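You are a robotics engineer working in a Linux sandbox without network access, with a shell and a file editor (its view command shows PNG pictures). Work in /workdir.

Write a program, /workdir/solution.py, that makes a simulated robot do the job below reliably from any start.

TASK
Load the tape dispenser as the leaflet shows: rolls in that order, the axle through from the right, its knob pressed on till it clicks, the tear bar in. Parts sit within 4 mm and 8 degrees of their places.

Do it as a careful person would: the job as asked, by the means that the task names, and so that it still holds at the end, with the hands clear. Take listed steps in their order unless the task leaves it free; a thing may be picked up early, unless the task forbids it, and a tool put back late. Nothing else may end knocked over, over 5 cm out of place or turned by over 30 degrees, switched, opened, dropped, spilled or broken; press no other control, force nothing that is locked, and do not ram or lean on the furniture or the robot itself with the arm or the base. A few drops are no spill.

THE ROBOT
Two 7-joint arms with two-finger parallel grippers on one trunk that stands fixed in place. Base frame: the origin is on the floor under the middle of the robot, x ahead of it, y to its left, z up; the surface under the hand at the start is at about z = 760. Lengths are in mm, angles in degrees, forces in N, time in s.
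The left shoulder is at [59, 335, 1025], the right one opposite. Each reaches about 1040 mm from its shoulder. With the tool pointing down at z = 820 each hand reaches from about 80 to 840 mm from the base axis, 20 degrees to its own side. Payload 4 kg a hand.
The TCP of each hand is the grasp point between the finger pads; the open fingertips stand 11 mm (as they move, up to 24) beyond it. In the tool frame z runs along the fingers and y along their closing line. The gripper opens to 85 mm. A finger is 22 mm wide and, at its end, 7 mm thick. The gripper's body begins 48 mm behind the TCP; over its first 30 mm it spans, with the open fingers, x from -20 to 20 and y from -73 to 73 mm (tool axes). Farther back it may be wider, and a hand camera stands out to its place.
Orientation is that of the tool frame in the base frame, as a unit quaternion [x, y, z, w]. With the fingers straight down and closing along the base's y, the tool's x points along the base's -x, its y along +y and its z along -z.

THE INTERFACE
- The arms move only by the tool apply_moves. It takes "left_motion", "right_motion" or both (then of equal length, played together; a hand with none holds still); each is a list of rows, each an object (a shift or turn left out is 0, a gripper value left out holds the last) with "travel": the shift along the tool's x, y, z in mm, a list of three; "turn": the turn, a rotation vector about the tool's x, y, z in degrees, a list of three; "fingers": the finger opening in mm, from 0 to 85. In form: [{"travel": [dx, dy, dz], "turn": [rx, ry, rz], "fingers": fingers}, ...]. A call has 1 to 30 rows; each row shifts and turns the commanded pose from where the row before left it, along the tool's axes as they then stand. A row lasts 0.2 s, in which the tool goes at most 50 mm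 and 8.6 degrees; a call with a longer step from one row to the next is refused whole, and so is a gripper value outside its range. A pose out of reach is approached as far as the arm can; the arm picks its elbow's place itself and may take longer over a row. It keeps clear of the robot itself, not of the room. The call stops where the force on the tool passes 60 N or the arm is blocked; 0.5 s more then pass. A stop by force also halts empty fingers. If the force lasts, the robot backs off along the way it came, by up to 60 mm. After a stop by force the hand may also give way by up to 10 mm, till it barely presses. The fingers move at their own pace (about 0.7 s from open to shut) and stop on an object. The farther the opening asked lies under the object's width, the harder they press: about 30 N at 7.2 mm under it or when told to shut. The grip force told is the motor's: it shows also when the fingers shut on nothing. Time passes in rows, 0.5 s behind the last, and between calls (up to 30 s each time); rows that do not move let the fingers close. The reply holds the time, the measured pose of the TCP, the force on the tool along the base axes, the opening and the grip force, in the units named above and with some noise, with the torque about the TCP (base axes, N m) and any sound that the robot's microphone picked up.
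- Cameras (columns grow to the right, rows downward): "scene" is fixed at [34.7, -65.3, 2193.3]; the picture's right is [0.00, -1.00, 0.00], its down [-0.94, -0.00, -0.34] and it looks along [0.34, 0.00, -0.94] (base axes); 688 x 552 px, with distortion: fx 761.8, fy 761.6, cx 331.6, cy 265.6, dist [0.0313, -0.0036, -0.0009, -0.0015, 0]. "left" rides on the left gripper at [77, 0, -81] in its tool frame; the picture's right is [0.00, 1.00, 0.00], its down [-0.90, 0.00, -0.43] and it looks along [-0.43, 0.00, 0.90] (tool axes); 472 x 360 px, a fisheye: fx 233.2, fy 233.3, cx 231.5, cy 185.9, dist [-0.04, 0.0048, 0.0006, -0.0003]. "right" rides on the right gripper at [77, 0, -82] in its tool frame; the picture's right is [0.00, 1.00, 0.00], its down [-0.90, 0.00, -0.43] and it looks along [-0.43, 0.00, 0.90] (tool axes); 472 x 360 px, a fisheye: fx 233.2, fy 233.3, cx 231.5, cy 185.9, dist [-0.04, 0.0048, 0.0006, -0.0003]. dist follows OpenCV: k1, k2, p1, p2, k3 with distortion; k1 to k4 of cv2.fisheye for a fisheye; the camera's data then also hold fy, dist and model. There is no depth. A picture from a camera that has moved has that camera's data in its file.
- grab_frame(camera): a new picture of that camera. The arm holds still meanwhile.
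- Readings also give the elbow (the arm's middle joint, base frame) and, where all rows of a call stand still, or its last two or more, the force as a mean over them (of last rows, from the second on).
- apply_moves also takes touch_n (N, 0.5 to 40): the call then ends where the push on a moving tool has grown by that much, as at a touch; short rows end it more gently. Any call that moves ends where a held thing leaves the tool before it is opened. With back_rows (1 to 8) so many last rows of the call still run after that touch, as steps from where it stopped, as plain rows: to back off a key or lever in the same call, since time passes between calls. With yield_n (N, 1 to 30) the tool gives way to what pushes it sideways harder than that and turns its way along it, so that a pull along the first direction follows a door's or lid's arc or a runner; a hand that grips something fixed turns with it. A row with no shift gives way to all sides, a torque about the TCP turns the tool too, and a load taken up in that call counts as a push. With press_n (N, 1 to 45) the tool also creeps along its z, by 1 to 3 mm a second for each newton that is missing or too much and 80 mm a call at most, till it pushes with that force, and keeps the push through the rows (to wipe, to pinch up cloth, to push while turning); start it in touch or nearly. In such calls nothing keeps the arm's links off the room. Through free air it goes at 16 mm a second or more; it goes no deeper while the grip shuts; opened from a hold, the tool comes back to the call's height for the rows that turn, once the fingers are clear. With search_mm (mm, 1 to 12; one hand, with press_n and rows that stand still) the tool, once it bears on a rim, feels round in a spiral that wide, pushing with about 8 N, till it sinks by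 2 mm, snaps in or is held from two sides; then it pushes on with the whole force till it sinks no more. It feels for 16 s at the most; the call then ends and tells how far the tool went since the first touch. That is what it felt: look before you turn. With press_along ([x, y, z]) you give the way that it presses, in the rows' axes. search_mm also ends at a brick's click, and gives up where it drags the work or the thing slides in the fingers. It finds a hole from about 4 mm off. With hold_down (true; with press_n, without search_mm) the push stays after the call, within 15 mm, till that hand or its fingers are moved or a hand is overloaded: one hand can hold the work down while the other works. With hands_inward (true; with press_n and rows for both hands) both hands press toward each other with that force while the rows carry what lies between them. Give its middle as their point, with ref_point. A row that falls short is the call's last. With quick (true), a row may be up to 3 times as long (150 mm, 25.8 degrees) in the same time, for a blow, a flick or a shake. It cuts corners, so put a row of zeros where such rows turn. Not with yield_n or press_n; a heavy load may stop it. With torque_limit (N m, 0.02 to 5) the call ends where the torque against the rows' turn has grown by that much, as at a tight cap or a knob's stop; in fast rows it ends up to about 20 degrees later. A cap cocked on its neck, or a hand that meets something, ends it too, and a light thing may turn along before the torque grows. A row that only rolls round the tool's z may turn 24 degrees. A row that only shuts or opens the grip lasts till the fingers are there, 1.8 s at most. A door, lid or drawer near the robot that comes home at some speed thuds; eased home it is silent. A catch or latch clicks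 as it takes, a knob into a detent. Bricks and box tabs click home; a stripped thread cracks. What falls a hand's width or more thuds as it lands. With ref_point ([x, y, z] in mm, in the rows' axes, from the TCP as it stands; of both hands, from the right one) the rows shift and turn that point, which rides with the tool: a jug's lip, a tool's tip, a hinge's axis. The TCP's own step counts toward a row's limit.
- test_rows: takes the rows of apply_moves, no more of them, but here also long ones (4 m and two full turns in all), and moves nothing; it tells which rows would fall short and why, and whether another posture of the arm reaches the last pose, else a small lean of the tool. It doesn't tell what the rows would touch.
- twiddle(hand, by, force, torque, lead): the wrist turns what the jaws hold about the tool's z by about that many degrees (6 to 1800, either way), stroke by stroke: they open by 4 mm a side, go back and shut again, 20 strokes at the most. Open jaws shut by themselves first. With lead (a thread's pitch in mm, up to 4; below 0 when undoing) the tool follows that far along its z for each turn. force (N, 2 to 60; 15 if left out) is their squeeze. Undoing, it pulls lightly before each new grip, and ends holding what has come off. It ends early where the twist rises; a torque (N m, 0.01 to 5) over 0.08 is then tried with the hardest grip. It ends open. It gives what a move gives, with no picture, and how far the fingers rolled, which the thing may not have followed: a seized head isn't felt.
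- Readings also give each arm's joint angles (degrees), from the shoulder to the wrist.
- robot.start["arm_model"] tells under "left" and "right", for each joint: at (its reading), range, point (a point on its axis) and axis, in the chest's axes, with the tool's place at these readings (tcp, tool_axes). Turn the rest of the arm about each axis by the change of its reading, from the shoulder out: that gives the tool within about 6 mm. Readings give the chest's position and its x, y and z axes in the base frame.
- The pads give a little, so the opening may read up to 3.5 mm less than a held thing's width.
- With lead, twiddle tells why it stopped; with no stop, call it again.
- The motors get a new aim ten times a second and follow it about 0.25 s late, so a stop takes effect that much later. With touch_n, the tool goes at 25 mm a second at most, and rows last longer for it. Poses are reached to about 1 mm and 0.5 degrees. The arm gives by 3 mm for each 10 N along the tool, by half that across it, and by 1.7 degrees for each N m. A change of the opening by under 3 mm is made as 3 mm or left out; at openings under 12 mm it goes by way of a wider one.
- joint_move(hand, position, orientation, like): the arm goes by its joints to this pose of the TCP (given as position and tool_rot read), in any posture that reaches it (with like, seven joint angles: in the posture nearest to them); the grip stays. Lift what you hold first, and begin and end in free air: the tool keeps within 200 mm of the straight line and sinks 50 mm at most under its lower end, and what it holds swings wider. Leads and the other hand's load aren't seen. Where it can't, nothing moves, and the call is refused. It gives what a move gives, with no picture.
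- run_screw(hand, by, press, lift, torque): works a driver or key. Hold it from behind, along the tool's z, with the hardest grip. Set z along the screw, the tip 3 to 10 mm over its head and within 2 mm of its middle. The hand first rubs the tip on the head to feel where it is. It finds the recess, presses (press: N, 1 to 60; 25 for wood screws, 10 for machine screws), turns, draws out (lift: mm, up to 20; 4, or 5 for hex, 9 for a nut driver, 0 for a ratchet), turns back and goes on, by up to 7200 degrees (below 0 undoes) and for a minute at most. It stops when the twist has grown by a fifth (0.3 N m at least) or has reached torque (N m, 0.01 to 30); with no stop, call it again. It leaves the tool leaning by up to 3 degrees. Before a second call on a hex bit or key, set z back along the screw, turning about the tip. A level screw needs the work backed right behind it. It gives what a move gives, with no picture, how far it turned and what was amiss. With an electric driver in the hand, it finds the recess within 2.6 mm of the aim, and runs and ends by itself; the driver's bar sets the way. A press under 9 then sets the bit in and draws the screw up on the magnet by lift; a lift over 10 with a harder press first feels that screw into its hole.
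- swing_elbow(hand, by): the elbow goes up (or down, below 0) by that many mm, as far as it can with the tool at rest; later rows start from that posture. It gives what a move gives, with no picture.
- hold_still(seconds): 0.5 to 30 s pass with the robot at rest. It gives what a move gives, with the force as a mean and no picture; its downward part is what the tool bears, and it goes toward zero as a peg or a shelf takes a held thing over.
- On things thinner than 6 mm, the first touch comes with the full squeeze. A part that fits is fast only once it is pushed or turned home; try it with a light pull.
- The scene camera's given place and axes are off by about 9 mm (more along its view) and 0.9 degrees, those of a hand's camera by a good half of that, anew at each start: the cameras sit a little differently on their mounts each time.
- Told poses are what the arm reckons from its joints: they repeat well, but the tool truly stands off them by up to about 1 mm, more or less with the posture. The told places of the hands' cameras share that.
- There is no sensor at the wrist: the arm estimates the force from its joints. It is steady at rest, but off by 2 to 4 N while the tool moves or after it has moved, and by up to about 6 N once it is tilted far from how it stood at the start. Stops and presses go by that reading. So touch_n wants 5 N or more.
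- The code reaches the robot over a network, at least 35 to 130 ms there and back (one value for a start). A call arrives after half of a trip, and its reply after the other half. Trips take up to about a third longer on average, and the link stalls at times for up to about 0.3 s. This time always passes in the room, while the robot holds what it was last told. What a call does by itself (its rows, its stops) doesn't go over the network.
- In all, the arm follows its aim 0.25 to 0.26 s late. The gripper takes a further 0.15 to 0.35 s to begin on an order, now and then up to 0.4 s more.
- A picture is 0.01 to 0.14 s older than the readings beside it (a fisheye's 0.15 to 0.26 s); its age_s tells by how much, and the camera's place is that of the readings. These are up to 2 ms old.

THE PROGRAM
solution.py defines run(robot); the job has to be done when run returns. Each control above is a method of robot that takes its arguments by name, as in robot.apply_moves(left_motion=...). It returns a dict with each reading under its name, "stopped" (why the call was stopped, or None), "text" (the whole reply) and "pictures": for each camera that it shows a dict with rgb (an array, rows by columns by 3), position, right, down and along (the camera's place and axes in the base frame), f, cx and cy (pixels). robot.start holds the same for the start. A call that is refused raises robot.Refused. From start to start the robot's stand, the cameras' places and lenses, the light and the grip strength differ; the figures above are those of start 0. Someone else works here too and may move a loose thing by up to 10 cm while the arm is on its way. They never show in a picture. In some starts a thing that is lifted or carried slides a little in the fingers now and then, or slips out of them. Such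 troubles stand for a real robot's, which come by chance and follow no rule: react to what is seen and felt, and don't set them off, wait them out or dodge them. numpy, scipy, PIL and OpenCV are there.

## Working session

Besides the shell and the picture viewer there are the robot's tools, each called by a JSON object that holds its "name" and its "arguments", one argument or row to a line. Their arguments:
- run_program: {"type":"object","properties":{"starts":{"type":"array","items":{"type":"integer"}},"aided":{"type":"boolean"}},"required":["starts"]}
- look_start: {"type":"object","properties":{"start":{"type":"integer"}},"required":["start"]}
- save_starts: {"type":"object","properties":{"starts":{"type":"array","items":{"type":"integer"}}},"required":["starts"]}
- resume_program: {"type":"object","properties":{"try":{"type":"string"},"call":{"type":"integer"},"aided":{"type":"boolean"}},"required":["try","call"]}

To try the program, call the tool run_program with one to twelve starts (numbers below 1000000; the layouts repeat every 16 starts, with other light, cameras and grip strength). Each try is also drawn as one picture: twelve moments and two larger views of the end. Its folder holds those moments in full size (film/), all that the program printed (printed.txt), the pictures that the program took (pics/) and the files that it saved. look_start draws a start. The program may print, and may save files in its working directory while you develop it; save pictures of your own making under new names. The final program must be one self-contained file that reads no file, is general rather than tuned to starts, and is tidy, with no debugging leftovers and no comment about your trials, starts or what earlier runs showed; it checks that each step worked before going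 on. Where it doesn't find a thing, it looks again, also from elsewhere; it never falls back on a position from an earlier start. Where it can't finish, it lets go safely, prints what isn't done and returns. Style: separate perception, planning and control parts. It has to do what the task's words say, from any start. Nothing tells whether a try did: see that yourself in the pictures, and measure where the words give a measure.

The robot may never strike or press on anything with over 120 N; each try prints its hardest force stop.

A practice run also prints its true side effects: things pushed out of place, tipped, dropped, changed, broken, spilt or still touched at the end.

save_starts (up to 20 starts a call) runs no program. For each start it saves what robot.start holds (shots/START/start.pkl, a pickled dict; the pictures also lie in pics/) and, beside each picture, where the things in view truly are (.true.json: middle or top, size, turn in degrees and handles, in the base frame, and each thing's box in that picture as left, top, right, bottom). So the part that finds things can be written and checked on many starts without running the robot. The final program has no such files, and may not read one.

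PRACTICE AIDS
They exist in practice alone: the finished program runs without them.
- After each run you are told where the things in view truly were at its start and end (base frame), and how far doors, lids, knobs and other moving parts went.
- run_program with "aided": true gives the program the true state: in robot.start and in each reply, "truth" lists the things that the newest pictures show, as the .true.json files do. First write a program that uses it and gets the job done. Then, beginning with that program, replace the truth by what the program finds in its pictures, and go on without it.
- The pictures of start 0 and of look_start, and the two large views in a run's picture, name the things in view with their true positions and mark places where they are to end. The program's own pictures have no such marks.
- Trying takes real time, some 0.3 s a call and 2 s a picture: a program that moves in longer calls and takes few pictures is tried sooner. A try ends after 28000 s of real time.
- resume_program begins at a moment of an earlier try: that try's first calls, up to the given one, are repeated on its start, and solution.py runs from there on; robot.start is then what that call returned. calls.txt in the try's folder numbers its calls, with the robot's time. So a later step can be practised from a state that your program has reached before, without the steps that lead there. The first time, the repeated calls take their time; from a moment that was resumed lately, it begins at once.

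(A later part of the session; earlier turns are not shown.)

View /workdir/view/a.png

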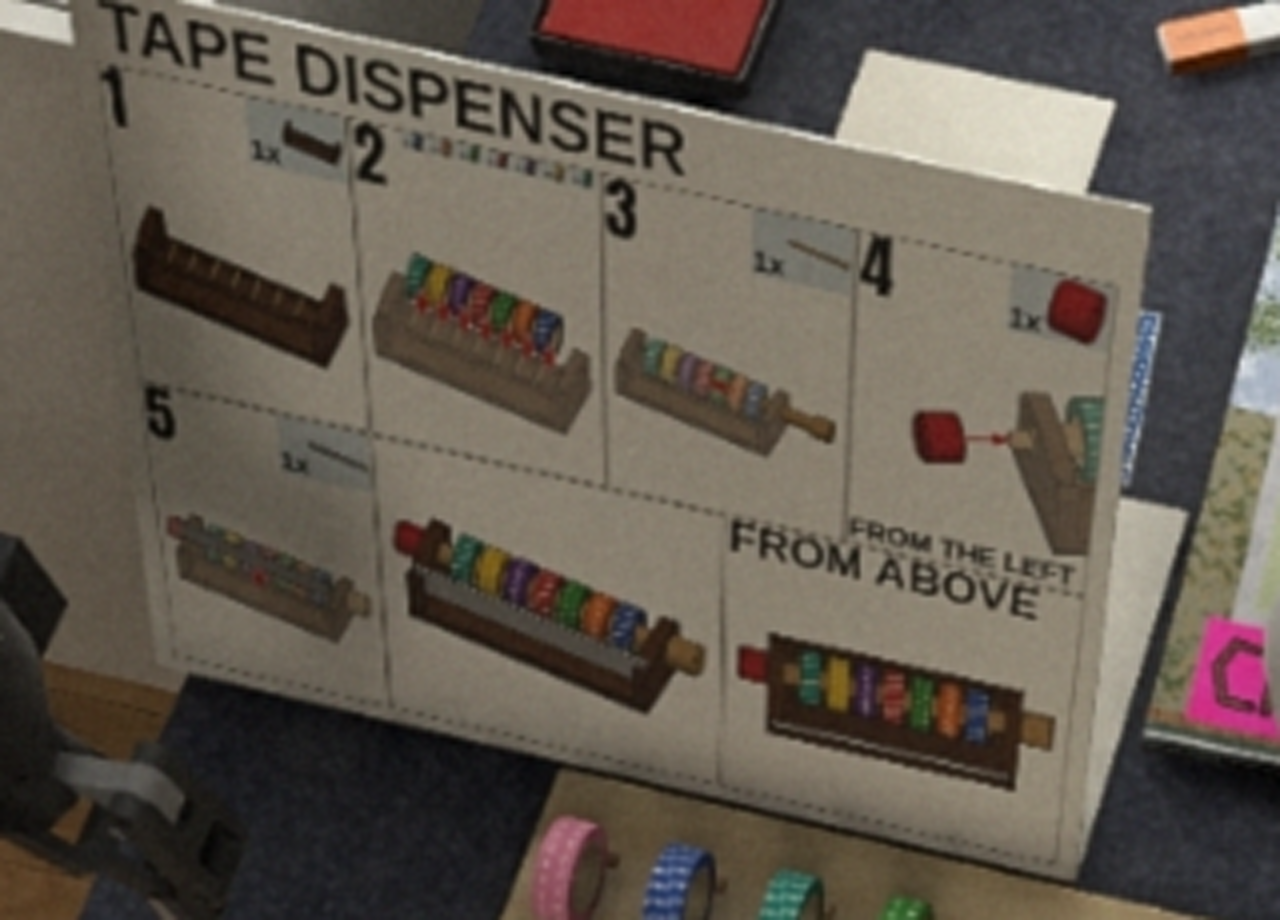

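View /workdir/view/b.png

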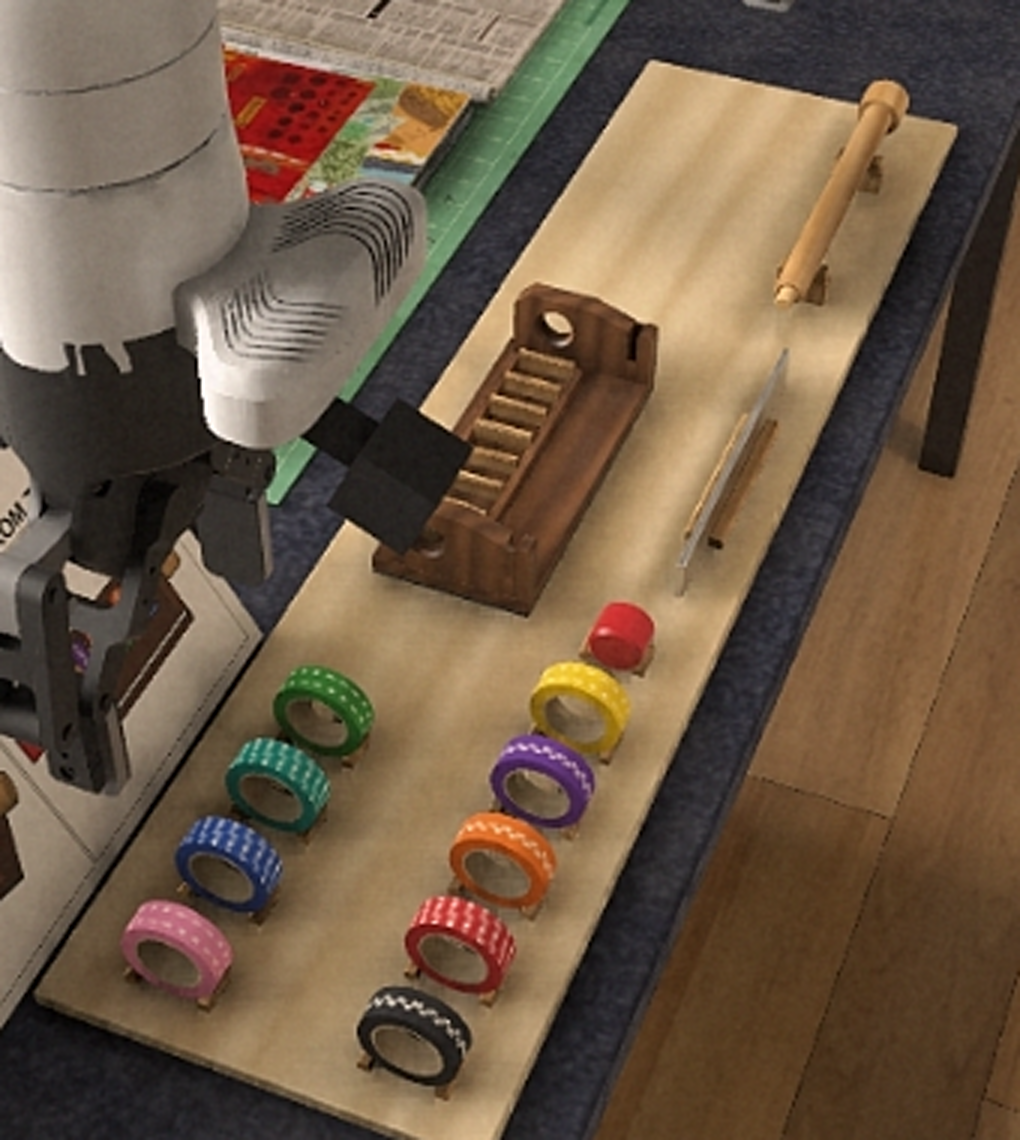

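View /workdir/view/c.png

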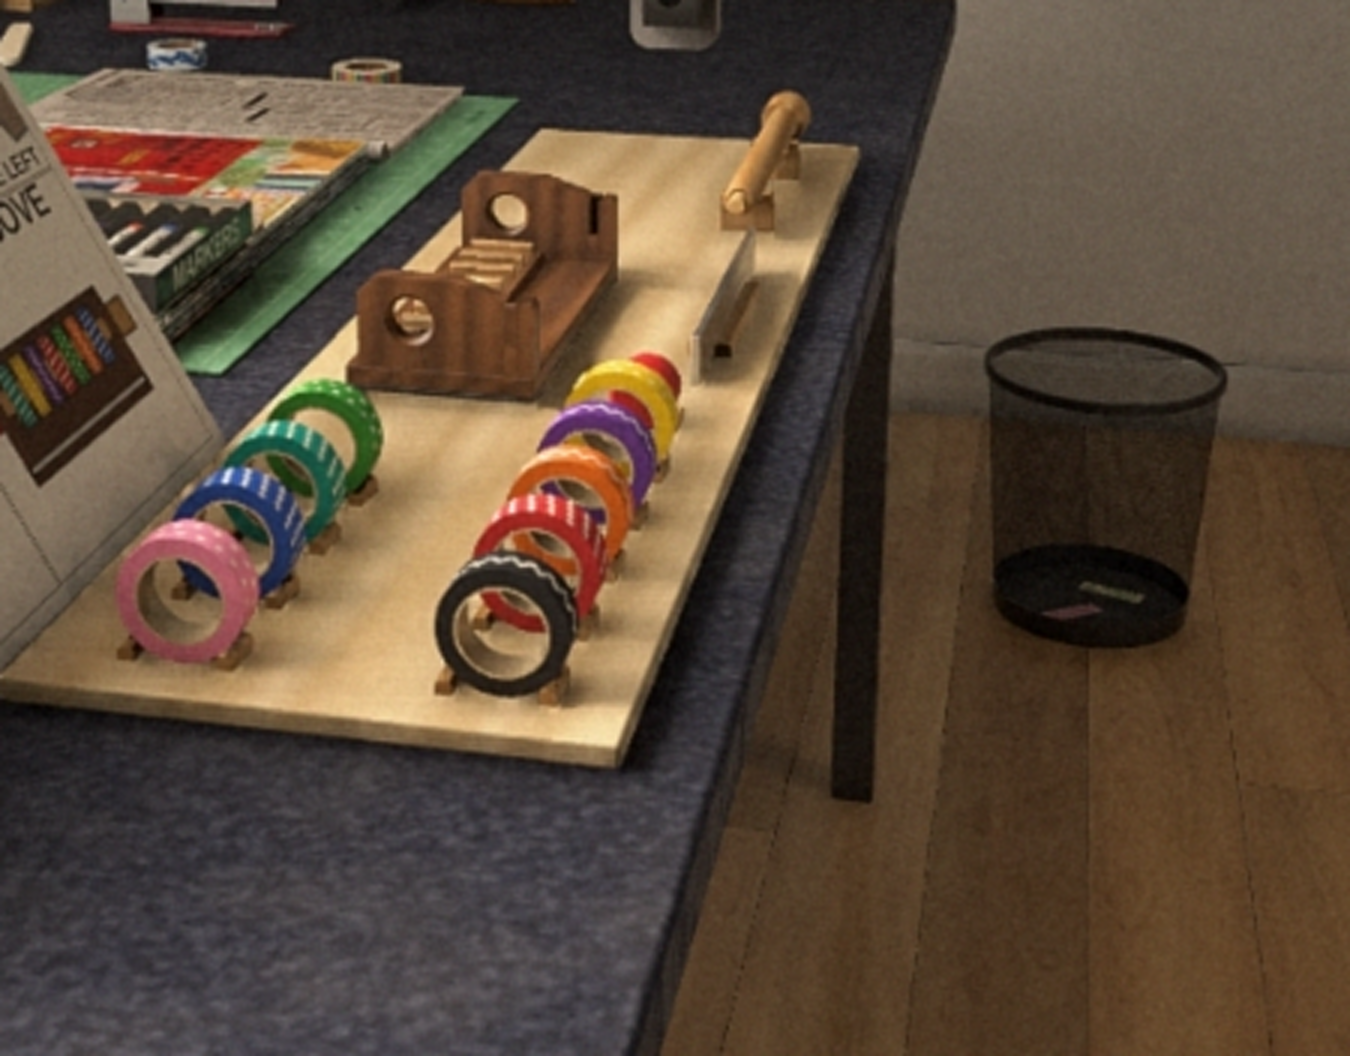

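View /workdir/view/d.png

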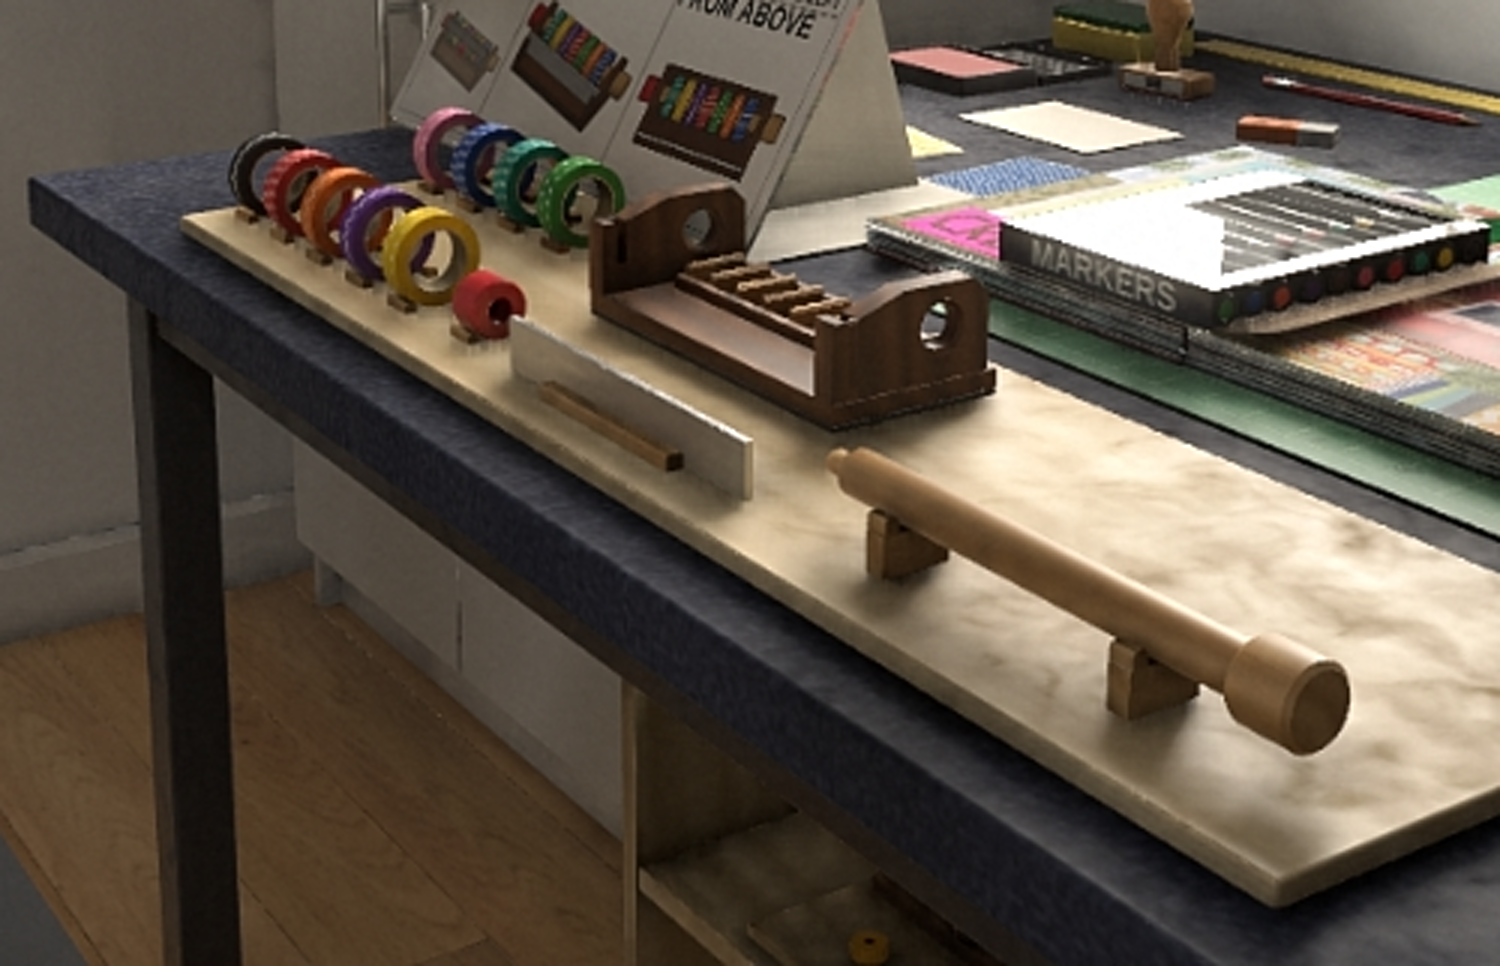

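{"name": "look_start", "arguments": {
  "start": 2
}}

```text
t: 0.0
left_position: [517.0, 168.6, 1030.8]
left_tool_rot: [-0.001, 1.0, 0.0, 0.0]
left_wrist_force: [0.0, 0.0, 0.0]
left_torque: [0.0, 0.0, 0.0]
left_width: 85.2
left_grip_force: 0.0
left_joint angles: [-1.3, 28.9, -34.4, 76.3, 16.1, 79.7, 147.2]
left_elbow: [260.0, 340.9, 1394.9]
right_position: [493.3, -227.4, 1038.0]
right_tool_rot: [0.0, 1.0, 0.0, 0.0]
right_wrist_force: [0.0, 0.0, 0.0]
right_torque: [0.0, 0.0, 0.0]
right_width: 85.2
right_grip_force: 0.1
right_joint angles: [-23.1, 30.4, -59.8, 82.9, 26.3, 81.6, 143.0]
right_elbow: [248.0, -420.1, 1390.0]
chest position: [-0.1, -0.0, 1024.7]
chest axes: [[1.0, -0.0002, 0.0], [0.0002, 1.0, 0.0], [0.0, 0.0, 1.0]]
pictures: runs/002_start2/pics/000_scene.png, runs/002_start2/pics/000_right.png, runs/002_start2/pics/000_left.png
```

View /workdir/runs/002_start2/pics/000_scene.png

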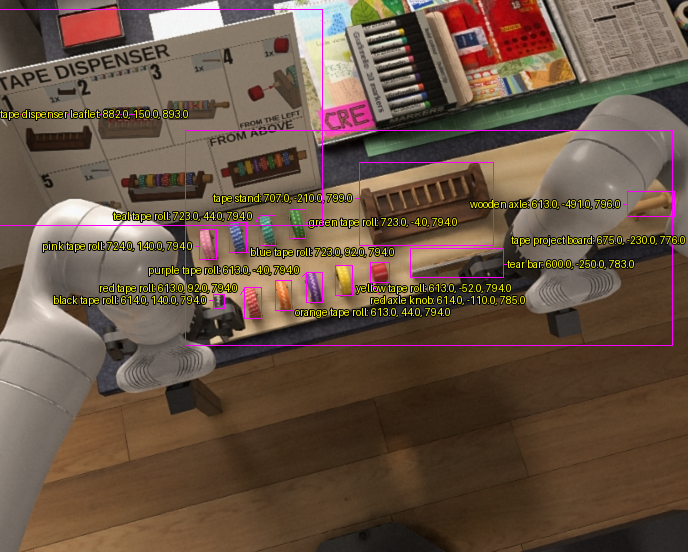

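```bash
cd /workdir; ls -R runs | head -30; python3 -c "
import pickle,numpy as np
np.set_printoptions(precision=3,suppress=True)
for i in range(16):
    s=pickle.load(open(f'shots/{i}/start.pkl','rb'))
    for c in ['left','right']:
        p=s['pictures'][c]
        print(i,c,p['rgb'].shape,p['f'],p['fy'],p['cx'],p['cy'],p['dist'],p['position']-np.array(s[c+'_position']),p['along'],p['right'])
    p=s['pictures']['scene']; print('    scene',p['rgb'].shape,p['f'],p['model'])
"; pip list 2>/dev/null | head -50; which gcc g++
```

```text
runs:
002_start2

runs/002_start2:
pics

runs/002_start2/pics:
000_left.json
000_left.png
000_right.json
000_right.png
000_scene.json
000_scene.png
0 left (360, 472, 3) 233.2 233.3 231.5 185.9 [-0.04   0.005  0.001 -0.   ] [-77.5   0.2  80.9] [ 0.431  0.002 -0.902] [-0.001  1.     0.002]
0 right (360, 472, 3) 233.2 233.3 231.5 185.9 [-0.04   0.005  0.001 -0.   ] [-76.6  -0.6  81.5] [ 0.43   0.002 -0.903] [-0.001  1.     0.002]
    scene (552, 688, 3) 761.8 radial
1 left (360, 472, 3) 233.2 233.3 231.5 185.9 [-0.04   0.005  0.001 -0.   ] [-76.4  -0.5  80.7] [ 0.431  0.001 -0.903] [-0.002  1.    -0.001]
1 right (360, 472, 3) 233.2 233.3 231.5 185.9 [-0.04   0.005  0.001 -0.   ] [-77.5   0.4  81.3] [ 0.431  0.001 -0.903] [-0.001  1.     0.001]
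    scene (552, 688, 3) 709.1 radial
2 left (360, 472, 3) 233.2 233.3 231.5 185.9 [-0.04   0.005  0.001 -0.   ] [-76.7   0.2  81. ] [ 0.43   0.002 -0.903] [-0.003  1.     0.001]
2 right (360, 472, 3) 233.2 233.3 231.5 185.9 [-0.04   0.005  0.001 -0.   ] [-77.1  -0.5  81.4] [ 0.431  0.001 -0.903] [-0.002  1.     0.   ]
    scene (552, 688, 3) 720.6 radial
3 left (360, 472, 3) 233.2 233.3 231.5 185.9 [-0.04   0.005  0.001 -0.   ] [-77.3  -0.1  81. ] [ 0.43   0.001 -0.903] [-0.001  1.     0.   ]
3 right (360, 472, 3) 233.2 233.3 231.5 185.9 [-0.04   0.005  0.001 -0.   ] [-76.3  -0.1  81.4] [ 0.432  0.001 -0.902] [0.001 1.    0.001]
    scene (552, 688, 3) 761.8 radial
4 left (360, 472, 3) 233.2 233.3 231.5 185.9 [-0.04   0.005  0.001 -0.   ] [-77.2   0.4  80.6] [ 0.43  -0.003 -0.903] [ 0.     1.    -0.003]
4 right (360, 472, 3) 233.2 233.3 231.5 185.9 [-0.04   0.005  0.001 -0.   ] [-76.2   0.5  81.6] [ 0.426 -0.005 -0.905] [ 0.007  1.    -0.002]
    scene (552, 688, 3) 761.8 radial
5 left (360, 472, 3) 233.2 233.3 231.5 185.9 [-0.04   0.005  0.001 -0.   ] [-76.7  -0.5  80.6] [ 0.429 -0.    -0.903] [-0.001  1.    -0.001]
5 right (360, 472, 3) 233.2 233.3 231.5 185.9 [-0.04   0.005  0.001 -0.   ] [-77.3   0.5  81.1] [ 0.43   0.    -0.903] [-0.001  1.     0.   ]
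    scene (552, 688, 3) 720.9 radial
6 left (360, 472, 3) 233.2 233.3 231.5 185.9 [-0.04   0.005  0.001 -0.   ] [-76.4  -0.6  80.8] [ 0.431 -0.001 -0.902] [-0.     1.    -0.001]
6 right (360, 472, 3) 233.2 233.3 231.5 185.9 [-0.04   0.005  0.001 -0.   ] [-77.4   1.1  81.4] [ 0.431 -0.003 -0.902] [ 0.001  1.    -0.003]
    scene (552, 688, 3) 739.0 radial
7 left (360, 472, 3) 233.2 233.3 231.5 185.9 [-0.04   0.005  0.001 -0.   ] [-77.7   0.   81. ] [ 0.433 -0.001 -0.901] [ 0.001  1.    -0.001]
7 right (360, 472, 3) 233.2 233.3 231.5 185.9 [-0.04   0.005  0.001 -0.   ] [-76.6   0.5  81.2] [ 0.434 -0.003 -0.901] [ 0.004  1.    -0.001]
    scene (552, 688, 3) 761.8 radial
8 left (360, 472, 3) 233.2 233.3 231.5 185.9 [-0.04   0.005  0.001 -0.   ] [-77.4   0.5  80.8] [ 0.43  -0.002 -0.903] [ 0.003  1.    -0.   ]
8 right (360, 472, 3) 233.2 233.3 231.5 185.9 [-0.04   0.005  0.001 -0.   ] [-76.4   0.3  81. ] [ 0.431 -0.001 -0.902] [ 0.001  1.    -0.   ]
    scene (552, 688, 3) 670.4 radial
9 left (360, 472, 3) 233.2 233.3 231.5 185.9 [-0.04   0.005  0.001 -0.   ] [-76.7   0.6  80.9] [ 0.43  -0.002 -0.903] [-0.     1.    -0.002]
9 right (360, 472, 3) 233.2 233.3 231.5 185.9 [-0.04   0.005  0.001 -0.   ] [-77.1  -0.4  81.1] [ 0.43  -0.001 -0.903] [-0.     1.    -0.002]
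    scene (552, 688, 3) 705.5 radial
10 left (360, 472, 3) 233.2 233.3 231.5 185.9 [-0.04   0.005  0.001 -0.   ] [-77.6   0.3  80.7] [ 0.43   0.001 -0.903] [-0.  1.  0.]
10 right (360, 472, 3) 233.2 233.3 231.5 185.9 [-0.04   0.005  0.001 -0.   ] [-76.2  -0.1  81.4] [ 0.429  0.001 -0.903] [-0.     1.     0.001]
    scene (552, 688, 3) 690.8 radial
11 left (360, 472, 3) 233.2 233.3 231.5 185.9 [-0.04   0.005  0.001 -0.   ] [-77.    0.7  80.8] [ 0.432 -0.001 -0.902] [ 0.001  1.    -0.001]
11 right (360, 472, 3) 233.2 233.3 231.5 185.9 [-0.04   0.005  0.001 -0.   ] [-76.8  -0.5  81.3] [ 0.432  0.    -0.902] [0. 1. 0.]
    scene (552, 688, 3) 614.6 radial
12 left (360, 472, 3) 233.2 233.3 231.5 185.9 [-0.04   0.005  0.001 -0.   ] [-76.7  -0.1  81.2] [ 0.43   0.    -0.903] [-0.  1.  0.]
12 right (360, 472, 3) 233.2 233.3 231.5 185.9 [-0.04   0.005  0.001 -0.   ] [-77.4   0.1  81. ] [ 0.431  0.001 -0.902] [-0.001  1.     0.   ]
    scene (552, 688, 3) 761.8 radial
13 left (360, 472, 3) 233.2 233.3 231.5 185.9 [-0.04   0.005  0.001 -0.   ] [-76.3   0.5  81. ] [ 0.429 -0.004 -0.903] [ 0.004  1.    -0.003]
13 right (360, 472, 3) 233.2 233.3 231.5 185.9 [-0.04   0.005  0.001 -0.   ] [-78.1   0.   81.1] [ 0.432 -0.002 -0.902] [ 0.003  1.    -0.001]
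    scene (552, 688, 3) 761.8 radial
14 left (360, 472, 3) 233.2 233.3 231.5 185.9 [-0.04   0.005  0.001 -0.   ] [-75.7   0.   77.2] [ 0.43   0.001 -0.903] [0.001 1.    0.001]
14 right (360, 472, 3) 233.2 233.3 231.5 185.9 [-0.04   0.005  0.001 -0.   ] [-76.4   0.3  81.1] [ 0.431  0.002 -0.902] [0.    1.    0.002]
    scene (552, 688, 3) 761.8 radial
15 left (360, 472, 3) 233.2 233.3 231.5 185.9 [-0.04   0.005  0.001 -0.   ] [-76.5  -0.4  80.8] [ 0.43   0.001 -0.903] [-0.001  1.     0.001]
15 right (360, 472, 3) 233.2 233.3 231.5 185.9 [-0.04   0.005  0.001 -0.   ] [-77.6   0.5  81. ] [ 0.432  0.    -0.902] [0.001 1.    0.001]
    scene (552, 688, 3) 761.8 radialwhich: no gcc in (/usr/local/sbin:/usr/local/bin:/usr/sbin:/usr/bin:/sbin:/bin)
which: no g++ in (/usr/local/sbin:/usr/local/bin:/usr/sbin:/usr/bin:/sbin:/bin)
```

```bash
cd /workdir; mkdir -p dev; cat > dev/base.py <<'EOF'
import numpy as np, pickle, time, os
from scipy.spatial.transform import Rotation as Rot
np.set_printoptions(precision=2, suppress=True, linewidth=160)
DOWN = np.diag([-1.0, 1.0, -1.0])
def rz(a): return Rot.from_euler('z', a, degrees=True).as_matrix()
def ry(a): return Rot.from_euler('y', a, degrees=True).as_matrix()
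def rx(a): return Rot.from_euler('x', a, degrees=True).as_matrix()
class R:
    def __init__(s, robot):
        s.r = robot; s.last = robot.start; s.log = []
    def pose(s, h):
        return np.array(s.last[h + '_position'], float), Rot.from_quat(s.last[h + '_tool_rot']).as_matrix()
    def rows(s, h, p, M, step=40, ang=8, fingers=None):
        p0, M0 = s.pose(h)
        rv = Rot.from_matrix(M0.T @ M).as_rotvec()
        n = int(max(1, np.ceil(np.linalg.norm(p - p0) / step), np.ceil(np.degrees(np.linalg.norm(rv)) / ang)))
        out = []
        for i in range(n):
            Mi = M0 @ Rot.from_rotvec(rv * i / n).as_matrix()
            row = dict(travel=(Mi.T @ (p - p0) / n).tolist(), turn=np.degrees(rv / n).tolist())
            if fingers is not None: row['fingers'] = fingers
            out.append(row)
        return out
    def go(s, h, p, M=None, step=40, fingers=None, quiet=False, **kw):
        p = np.array(p, float)
        if M is None: M = s.pose(h)[1]
        rows = s.rows(h, p, M, step, fingers=fingers)
        for i in range(0, len(rows), 30):
            s.last = s.r.apply_moves(**{h + '_motion': rows[i:i + 30]}, **kw)
        q, N = s.pose(h)
        if not quiet: print('go', h, p, 'err', q - p, np.degrees(Rot.from_matrix(N @ M.T).as_rotvec()), 'F', s.last[h + '_wrist_force'], 'w', s.last[h + '_width'], 'q', s.last[h + '_joint angles'], s.last['stopped'], 't', s.last['t'])
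        return s.last
    def grip(s, h, w):
        s.last = s.r.apply_moves(**{h + '_motion': [dict(fingers=w)]})
        print('grip', h, w, s.last[h + '_width'], s.last[h + '_grip_force'], s.last[h + '_wrist_force'], s.last['stopped'])
    def snap(s, cam, tag=''):
        s.last = s.r.grab_frame(camera=cam)
        d = dict(s.last); d['tag'] = tag; d['cam'] = cam
        s.log.append(d)
        return d
    def save(s):
        pickle.dump(s.log, open('log.pkl', 'wb'))
    def truth(s):
        t = s.r.start['truth']
        if isinstance(t, dict): t = t['things']
        return {x['name']: x for x in t}
EOF
cat > dev/e1.py <<'EOF'
def run(robot):
    r = R(robot)
    print(os.getcwd(), os.listdir('.'))
    print(robot.start['truth'] if len(str(robot.start['truth']))<300 else str(robot.start['truth'])[:300])
    x = r.go('right', [450, -400, 1000], DOWN)
    print(x['text']); print(x.keys(), x.get('pictures', {}).keys())
    x = r.snap('right', 'axle'); print(x['text'])
    for i in range(3):
        r.go('right', [450, -400, 1000], DOWN)
    r.go('left', [560, 150, 950], DOWN); r.snap('left', 'rolls')
    r.go('left', [600, 150, 980], ry(-30) @ DOWN); r.snap('left', 'leaf')
    r.go('left', [560, -110, 950], DOWN); r.snap('left', 'stand')
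    r.go('left', [640, -110, 870], DOWN); r.snap('left', 'stand2')
    r.go('left', [640, -110, 870], ry(20) @ DOWN); r.snap('left', 'stand3')
    r.go('left', [620, -110, 870], rz(90) @ DOWN); r.snap('left', 'stand4')
    r.go('left', [620, -50, 860], rz(90) @ DOWN); r.snap('left', 'stand5')
    r.go('left', [540, -80, 860], DOWN); r.snap('left', 'knobbar')
    r.go('left', [540, 100, 1000], DOWN)
    r.go('right', [540, -330, 870], DOWN); r.snap('right', 'axle2')
    r.go('right', [540, -460, 870], DOWN); r.snap('right', 'axle3')
    r.go('right', [620, -260, 900], rz(90) @ DOWN); r.snap('right', 'standR')
    r.go('right', [620, -260, 830], rz(90) @ DOWN); r.snap('right', 'standR2')
    r.go('right', [620, -260, 830], rx(40) @ rz(90) @ DOWN); r.snap('right', 'standR3')
    r.go('right', [620, -260, 950], rz(90) @ DOWN)
    r.save()
EOF
cat dev/base.py dev/e1.py > solution.py
```

```text
(no output)
```

{"name": "run_program", "arguments": {
  "starts": [0],
  "aided": true
}}

```text
start 0: the program crashed; ended at 2 s after 2 calls; force stops 0; side effects: none; picture: runs/003_start0/film.png
truly, at the start (base frame, mm): teal tape roll middle [623.0, 144.0, 794.0], turned 0.0 degrees; yellow tape roll middle [513.0, 48.0, 794.0], turned 0.0 degrees; purple tape roll middle [513.0, 96.0, 794.0], turned 0.0 degrees; red tape roll middle [513.0, 192.0, 794.0], turned 0.0 degrees; green tape roll middle [623.0, 96.0, 794.0], turned 0.0 degrees; orange tape roll middle [513.0, 144.0, 794.0], turned 0.0 degrees; blue tape roll middle [623.0, 192.0, 794.0], turned 0.0 degrees; wooden axle middle [513.0, -390.0, 796.0], turned 0.0 degrees; tear bar middle [500.0, -150.0, 783.0], turned -90.0 degrees; red axle knob middle [514.0, -10.0, 785.0], turned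 180.0 degrees; black tape roll middle [513.0, 240.0, 794.0], turned 0.0 degrees; pink tape roll middle [623.0, 240.0, 794.0], turned 0.0 degrees; tape project board middle [575.0, -130.0, 776.0], turned -90.0 degrees; tape stand middle [607.0, -110.0, 799.0], turned -90.0 degrees; tape dispenser leaflet middle [782.0, 250.0, 893.0], turned -90.0 degrees; green marker middle [775.0, -140.0, 789.0], turned -179.0 degrees
truly, at the end (base frame, mm): teal tape roll middle [623.0, 144.0, 794.0], turned 0.0 degrees; yellow tape roll middle [513.0, 48.0, 794.0], turned 0.0 degrees; purple tape roll middle [513.0, 96.0, 794.0], turned 0.0 degrees; red tape roll middle [513.0, 192.0, 794.0], turned 0.0 degrees; green tape roll middle [623.0, 96.0, 794.0], turned 0.0 degrees; orange tape roll middle [513.0, 144.0, 794.0], turned 0.0 degrees; blue tape roll middle [623.0, 192.0, 794.0], turned 0.0 degrees; wooden axle middle [513.0, -390.0, 796.0], turned 0.0 degrees; tear bar middle [500.0, -150.0, 783.0], turned -90.0 degrees; red axle knob middle [514.0, -10.0, 785.0], turned 180.0 degrees; black tape roll middle [513.0, 240.0, 794.0], turned 0.0 degrees; pink tape roll middle [623.0, 240.0, 794.0], turned 0.0 degrees; tape dispenser leaflet middle [782.0, 250.0, 893.0], turned -90.0 degrees; tape project board middle [575.0, -130.0, 776.0], turned -90.0 degrees; tape stand middle [607.0, -110.0, 799.0], turned -90.0 degrees; cap of the green marker middle [776.0, -191.0, 790.0], turned -179.0 degrees
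/workdir/runs/003_start0 ['.link', 'solution.py', 'printed.txt', 'pics']
[{'name': 'teal tape roll', 'centre': [623.0, 144.0, 794.0], 'size': [45.0, 45.0, 15.0], 'yaw': 0.0, 'tilt': 90, 'foot_top_z': [769.0, 818.0]}, {'name': 'yellow tape roll', 'centre': [513.0, 48.0, 794.0], 'size': [45.0, 45.0, 15.0], 'yaw': 0.0, 'tilt': 90, 'foot_top_z': [769.0, 818.0]}, {'name': 'pu
go right [ 450. -400. 1000.] err [-0.4 -0.3  0. ] [0.23 0.   0.11] F [2.6, -1.4, -0.1] w 85.2 q [-43.2, 20.1, -44.1, 97.1, 14.6, 68.9, 175.6] None t 2.0
t: 2.0
left_position: [498.4, 216.9, 1051.7]
left_tool_rot: [0.0, 1.0, 0.0, 0.0]
left_wrist_force: [0.5, 0.0, -0.1]
left_torque: [0.02, -0.02, 0.04]
left_width: 85.2
left_grip_force: 0.0
left_joint angles: [-14.4, 26.2, -45.7, 79.7, 18.7, 81.8, 149.0]
left_elbow: [234.0, 381.9, 1404.1]
right_position: [449.6, -400.3, 1000.0]
right_tool_rot: [-0.001, 1.0, 0.002, 0.0]
right_wrist_force: [2.6, -1.4, -0.1]
right_torque: [0.19, 0.31, -0.02]
right_width: 85.2
right_grip_force: 0.1
right_joint angles: [-43.2, 20.1, -44.1, 97.1, 14.6, 68.9, 175.6]
right_elbow: [157.1, -431.1, 1421.0]
right joints allow a turn about the tool's z of: [360.0, -50.0]
chest position: [0.1, 0.1, 1024.9]
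chest axes: [[1.0, 0.0, 0.0], [0.0, 1.0, 0.0], [0.0, 0.0, 1.0]]
dict_keys(['stopped', 'text', 't', 'left_position', 'left_tool_rot', 'left_wrist_force', 'left_torque', 'left_width', 'left_grip_force', 'left_joint angles', 'left_elbow', 'right_position', 'right_tool_rot', 'right_wrist_force', 'right_torque', 'right_width', 'right_grip_force', 'right_joint angles', 'right_elbow', "right joints allow a turn about the tool's z of", 'chest position', 'chest axes', 'truth', 'pictures']) dict_keys([])
taken
Traceback (most recent call last):
  File "solution.py", line 55, in run
    r.go('right', [450, -400, 1000], DOWN)
    ~~~~^^^^^^^^^^^^^^^^^^^^^^^^^^^^^^^^^^
  File "solution.py", line 27, in go
    rows = s.rows(h, p, M, step, fingers=fingers)
  File "solution.py", line 14, in rows
    p0, M0 = s.pose(h)
             ~~~~~~^^^
  File "solution.py", line 12, in pose
    return np.array(s.last[h + '_position'], float), Rot.from_quat(s.last[h + '_tool_rot']).as_matrix()
                    ~~~~~~^^^^^^^^^^^^^^^^^
KeyError: 'right_position'
```

```bash
cd /workdir; python3 - <<'EOF'
s=open('dev/base.py').read()
s=s.replace("""        s.last = s.r.grab_frame(camera=cam)
        d = dict(s.last); d['tag']""","""        g = s.r.grab_frame(camera=cam)
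        d = dict(s.last); d.update(g); d['tag']""")
open('dev/base.py','w').write(s)
s=open('dev/e1.py').read()
s=s.replace("print(x['text']); print(x.keys(), x.get('pictures', {}).keys())","").replace("    print(robot.start['truth'] if len(str(robot.start['truth']))<300 else str(robot.start['truth'])[:300])\n","")
s=s.replace("x = r.snap('right', 'axle'); print(x['text'])","x = r.snap('right', 'axle'); print(robot.grab_frame(camera='right').keys())")
open('dev/e1.py','w').write(s)
EOF
cat dev/base.py dev/e1.py > solution.py
```

```text
(no output)
```

{"name": "run_program", "arguments": {
  "starts": [0],
  "aided": true
}}

```text
start 0: the program ran to its end; ended at 30 s after 34 calls; force stops 0; side effects: none; picture: runs/004_start0/film.png
truly, at the start (base frame, mm): teal tape roll middle [623.0, 144.0, 794.0], turned 0.0 degrees; yellow tape roll middle [513.0, 48.0, 794.0], turned 0.0 degrees; purple tape roll middle [513.0, 96.0, 794.0], turned 0.0 degrees; red tape roll middle [513.0, 192.0, 794.0], turned 0.0 degrees; green tape roll middle [623.0, 96.0, 794.0], turned 0.0 degrees; orange tape roll middle [513.0, 144.0, 794.0], turned 0.0 degrees; blue tape roll middle [623.0, 192.0, 794.0], turned 0.0 degrees; wooden axle middle [513.0, -390.0, 796.0], turned 0.0 degrees; tear bar middle [500.0, -150.0, 783.0], turned -90.0 degrees; red axle knob middle [514.0, -10.0, 785.0], turned 180.0 degrees; black tape roll middle [513.0, 240.0, 794.0], turned 0.0 degrees; pink tape roll middle [623.0, 240.0, 794.0], turned 0.0 degrees; tape project board middle [575.0, -130.0, 776.0], turned -90.0 degrees; tape stand middle [607.0, -110.0, 799.0], turned -90.0 degrees; tape dispenser leaflet middle [782.0, 250.0, 893.0], turned -90.0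 degrees; green marker middle [775.0, -140.0, 789.0], turned -179.0 degrees
truly, at the end (base frame, mm): teal tape roll middle [623.0, 144.0, 794.0], turned 0.0 degrees; yellow tape roll middle [513.0, 48.0, 794.0], turned 0.0 degrees; purple tape roll middle [513.0, 96.0, 794.0], turned 0.0 degrees; red tape roll middle [513.0, 192.0, 794.0], turned 0.0 degrees; green tape roll middle [623.0, 96.0, 794.0], turned 0.0 degrees; orange tape roll middle [513.0, 144.0, 794.0], turned 0.0 degrees; blue tape roll middle [623.0, 192.0, 794.0], turned 0.0 degrees; wooden axle middle [513.0, -390.0, 796.0], turned 0.0 degrees; tear bar middle [500.0, -150.0, 783.0], turned -90.0 degrees; red axle knob middle [514.0, -10.0, 785.0], turned 180.0 degrees; black tape roll middle [513.0, 240.0, 794.0], turned 0.0 degrees; tape project board middle [575.0, -130.0, 776.0], turned -90.0 degrees; pink tape roll middle [623.0, 240.0, 794.0], turned 0.0 degrees; tape stand middle [607.0, -110.0, 799.0], turned -90.0 degrees; cap of the green marker middle [776.0, -191.0, 790.0], turned -179.0 degrees; cap of the blue marker middle [794.0, -190.0, 790.0], turned 0.0 degrees
1, 16.5, 69.2, 173.5] None t 3.7
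go right [ 450. -400. 1000.] err [ 0.2  0.2 -0.4] [0. 0. 0.] F [2.6, -0.8, -0.5] w 85.2 q [-46.5, 21.7, -49.8, 97.0, 17.5, 69.4, 172.5] None t 4.5
go left [560. 150. 950.] err [ 0.1 -0.1 -0.7] [0.11 0.11 0.  ] F [1.6, 0.8, 0.8] w 85.2 q [-1.8, 40.7, -40.7, 75.4, 26.4, 73.4, 140.6] None t 6.0
go left [600. 150. 980.] err [0.7 0.2 0.5] [-0.11 -0.02 -0.03] F [0.5, 0.7, 0.0] w 85.2 q [1.8, 25.8, -32.6, 98.9, 45.7, 39.8, 120.2] None t 7.5
go left [ 560. -110.  950.] err [0.  0.1 0.1] [ 0.23 -0.23  0.  ] F [2.7, 0.6, -0.4] w 85.2 q [33.2, 60.0, -36.0, 31.7, 30.9, 93.3, 128.8] None t 9.6
go left [ 640. -110.  870.] err [-13.4   0.4  11. ] [-0.23  0.    0.  ] F [0.4, -0.7, 1.1] w 85.2 q [37.5, 77.1, -33.0, 1.0, 32.7, 101.8, 141.9] None t 11.1
go left [ 640. -110.  870.] err [-13.2   0.6  11.7] [ -0.34 -20.     0.06] F [0.3, -0.8, 0.6] w 85.2 q [37.5, 77.1, -33.0, 1.1, 32.6, 101.8, 141.8] None t 11.9
go left [ 620. -110.  870.] err [-0.4  0.1 -1.6] [0.08 0.08 0.16] F [1.6, -0.4, 0.7] w 85.2 q [35.4, 72.7, -25.8, 14.5, 24.5, 94.3, 48.2] None t 15.0
go left [620. -50. 860.] err [-0.2  0.1  0.5] [-0.16  0.    0.16] F [1.3, 0.3, -0.5] w 85.2 q [26.4, 63.2, -26.7, 39.5, 23.8, 80.7, 46.6] None t 16.5
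go left [540. -80. 860.] err [0.3 0.  1. ] [-0.23 -0.23 -0.23] F [1.5, 0.8, 0.3] w 85.2 q [23.8, 59.6, -43.9, 56.6, 38.1, 75.8, 119.8] None t 19.6
go left [ 540.  100. 1000.] err [0.2 0.6 0.5] [ 0.11  0.34 -0.11] F [0.8, 0.6, -0.9] w 85.2 q [0.9, 41.2, -50.3, 68.8, 30.6, 83.4, 133.0] None t 21.6
go right [ 540. -330.  870.] err [ 0.4 -0.9 -0.6] [0.   0.11 0.  ] F [0.8, 0.3, 0.5] w 85.2 q [-25.0, 40.7, -40.5, 93.5, 30.2, 57.3, 154.6] None t 23.3
go right [ 540. -460.  870.] err [-0.5  0.2  1.4] [ 0.   -0.11  0.11] F [0.6, -1.2, 0.7] w 85.2 q [-41.2, 43.6, -44.5, 90.0, 33.7, 60.4, 167.7] None t 24.9
go right [ 620. -260.  900.] err [-39.  -98.1 -15.4] [ -0.08   0.08 -44.35] F [1.4, 0.4, -0.1] w 85.2 q [-33.3, 87.5, -116.2, 83.2, 90.6, 116.4, 175.4] None t 27.3
go right [ 620. -260.  830.] err [-38.8 -98.6  55.5] [ -0.25  -0.08 -44.35] F [1.8, -0.1, -0.8] w 85.2 q [-33.2, 87.3, -116.1, 83.0, 90.6, 116.4, 175.5] None t 28.2
go right [ 620. -260.  830.] err [-40.  -98.8  54.2] [-37.72  15.65 -42.26] F [2.0, -0.8, -0.6] w 85.2 q [-33.1, 88.3, -117.5, 83.3, 91.3, 117.4, 175.5] None t 29.1
go right [ 620. -260.  950.] err [-39.8 -96.8 -64.8] [  0.25   0.08 -44.2 ] F [1.8, 0.2, 0.9] w 85.2 q [-32.9, 88.2, -117.5, 83.3, 91.2, 117.3, 175.2] None t 29.9
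```

```bash
cd /workdir; ls runs/004_start0 runs/004_start0/pics | head -60; head -12 runs/004_start0/printed.txt; cat > dev/show.py <<'EOF'
import sys,pickle,cv2,numpy as np
def sheet(log,idx,out,sc=1.5,cols=2):
    ims=[]
    for i in idx:
        d=log[i]; im=list(d['pictures'].values())[0]['rgb'][:,:,::-1]
        im=cv2.resize(im,None,fx=sc,fy=sc,interpolation=cv2.INTER_CUBIC).copy()
        cv2.putText(im,f"{i} {d['tag']}",(5,20),0,0.6,(0,255,255),2); ims.append(im)
    while len(ims)%cols: ims.append(np.zeros_like(ims[0]))
    cv2.imwrite(out,np.vstack([np.hstack(ims[k:k+cols]) for k in range(0,len(ims),cols)]))
if __name__=='__main__':
    log=pickle.load(open(sys.argv[1]+'/log.pkl','rb'))
    sheet(log,eval(sys.argv[2]),'view/a.png',float(sys.argv[3]) if len(sys.argv)>3 else 1.5,int(sys.argv[4]) if len(sys.argv)>4 else 2)
EOF
python3 dev/show.py runs/004_start0 "[0,1,2,3]"; cp view/a.png view/b.png;  python3 dev/show.py runs/004_start0 "[4,6,7,8]"
```

```text
runs/004_start0:
calls.txt
film
film.png
log.pkl
pics
printed.txt
solution.py

runs/004_start0/pics:
000_left.json
000_left.png
000_right.json
000_right.png
000_scene.json
000_scene.png
002_right.json
002_right.png
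003_right.json
003_right.png
009_left.json
009_left.png
011_left.json
011_left.png
013_left.json
013_left.png
016_left.json
016_left.png
018_left.json
018_left.png
020_left.json
020_left.png
023_left.json
023_left.png
025_left.json
025_left.png
029_right.json
029_right.png
031_right.json
031_right.png
034_right.json
034_right.png
036_right.json
036_right.png
038_right.json
038_right.png
/workdir/runs/004_start0 ['.link', 'solution.py', 'printed.txt', 'pics']
go right [ 450. -400. 1000.] err [ 0.1 -0.5  0.5] [0.23 0.   0.11] F [3.0, -1.5, -0.1] w 85.2 q [-43.2, 20.1, -44.1, 97.0, 14.6, 69.0, 175.6] None t 2.0
dict_keys(['stopped', 'text', 'taken', 'truth', 'pictures'])
go right [ 450. -400. 1000.] err [-0.2  0.6  0.6] [0. 0. 0.] F [0.9, 0.6, 0.5] w 85.2 q [-44.1, 20.5, -45.9, 97.0, 15.6, 69.1, 174.4] None t 2.9
go right [ 450. -400. 1000.] err [ 0.1  0.2 -0.5] [0. 0. 0.] F [2.3, -1.9, -0.2] w 85.2 q [-45.2, 21.1, -47.7, 97.1, 16.5, 69.2, 173.5] None t 3.7
go right [ 450. -400. 1000.] err [ 0.2  0.2 -0.4] [0. 0. 0.] F [2.6, -0.8, -0.5] w 85.2 q [-46.5, 21.7, -49.8, 97.0, 17.5, 69.4, 172.5] None t 4.5
go left [560. 150. 950.] err [ 0.1 -0.1 -0.7] [0.11 0.11 0.  ] F [1.6, 0.8, 0.8] w 85.2 q [-1.8, 40.7, -40.7, 75.4, 26.4, 73.4, 140.6] None t 6.0
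go left [600. 150. 980.] err [0.7 0.2 0.5] [-0.11 -0.02 -0.03] F [0.5, 0.7, 0.0] w 85.2 q [1.8, 25.8, -32.6, 98.9, 45.7, 39.8, 120.2] None t 7.5
go left [ 560. -110.  950.] err [0.  0.1 0.1] [ 0.23 -0.23  0.  ] F [2.7, 0.6, -0.4] w 85.2 q [33.2, 60.0, -36.0, 31.7, 30.9, 93.3, 128.8] None t 9.6
go left [ 640. -110.  870.] err [-13.4   0.4  11. ] [-0.23  0.    0.  ] F [0.4, -0.7, 1.1] w 85.2 q [37.5, 77.1, -33.0, 1.0, 32.7, 101.8, 141.9] None t 11.1
go left [ 640. -110.  870.] err [-13.2   0.6  11.7] [ -0.34 -20.     0.06] F [0.3, -0.8, 0.6] w 85.2 q [37.5, 77.1, -33.0, 1.1, 32.6, 101.8, 141.8] None t 11.9
go left [ 620. -110.  870.] err [-0.4  0.1 -1.6] [0.08 0.08 0.16] F [1.6, -0.4, 0.7] w 85.2 q [35.4, 72.7, -25.8, 14.5, 24.5, 94.3, 48.2] None t 15.0
```

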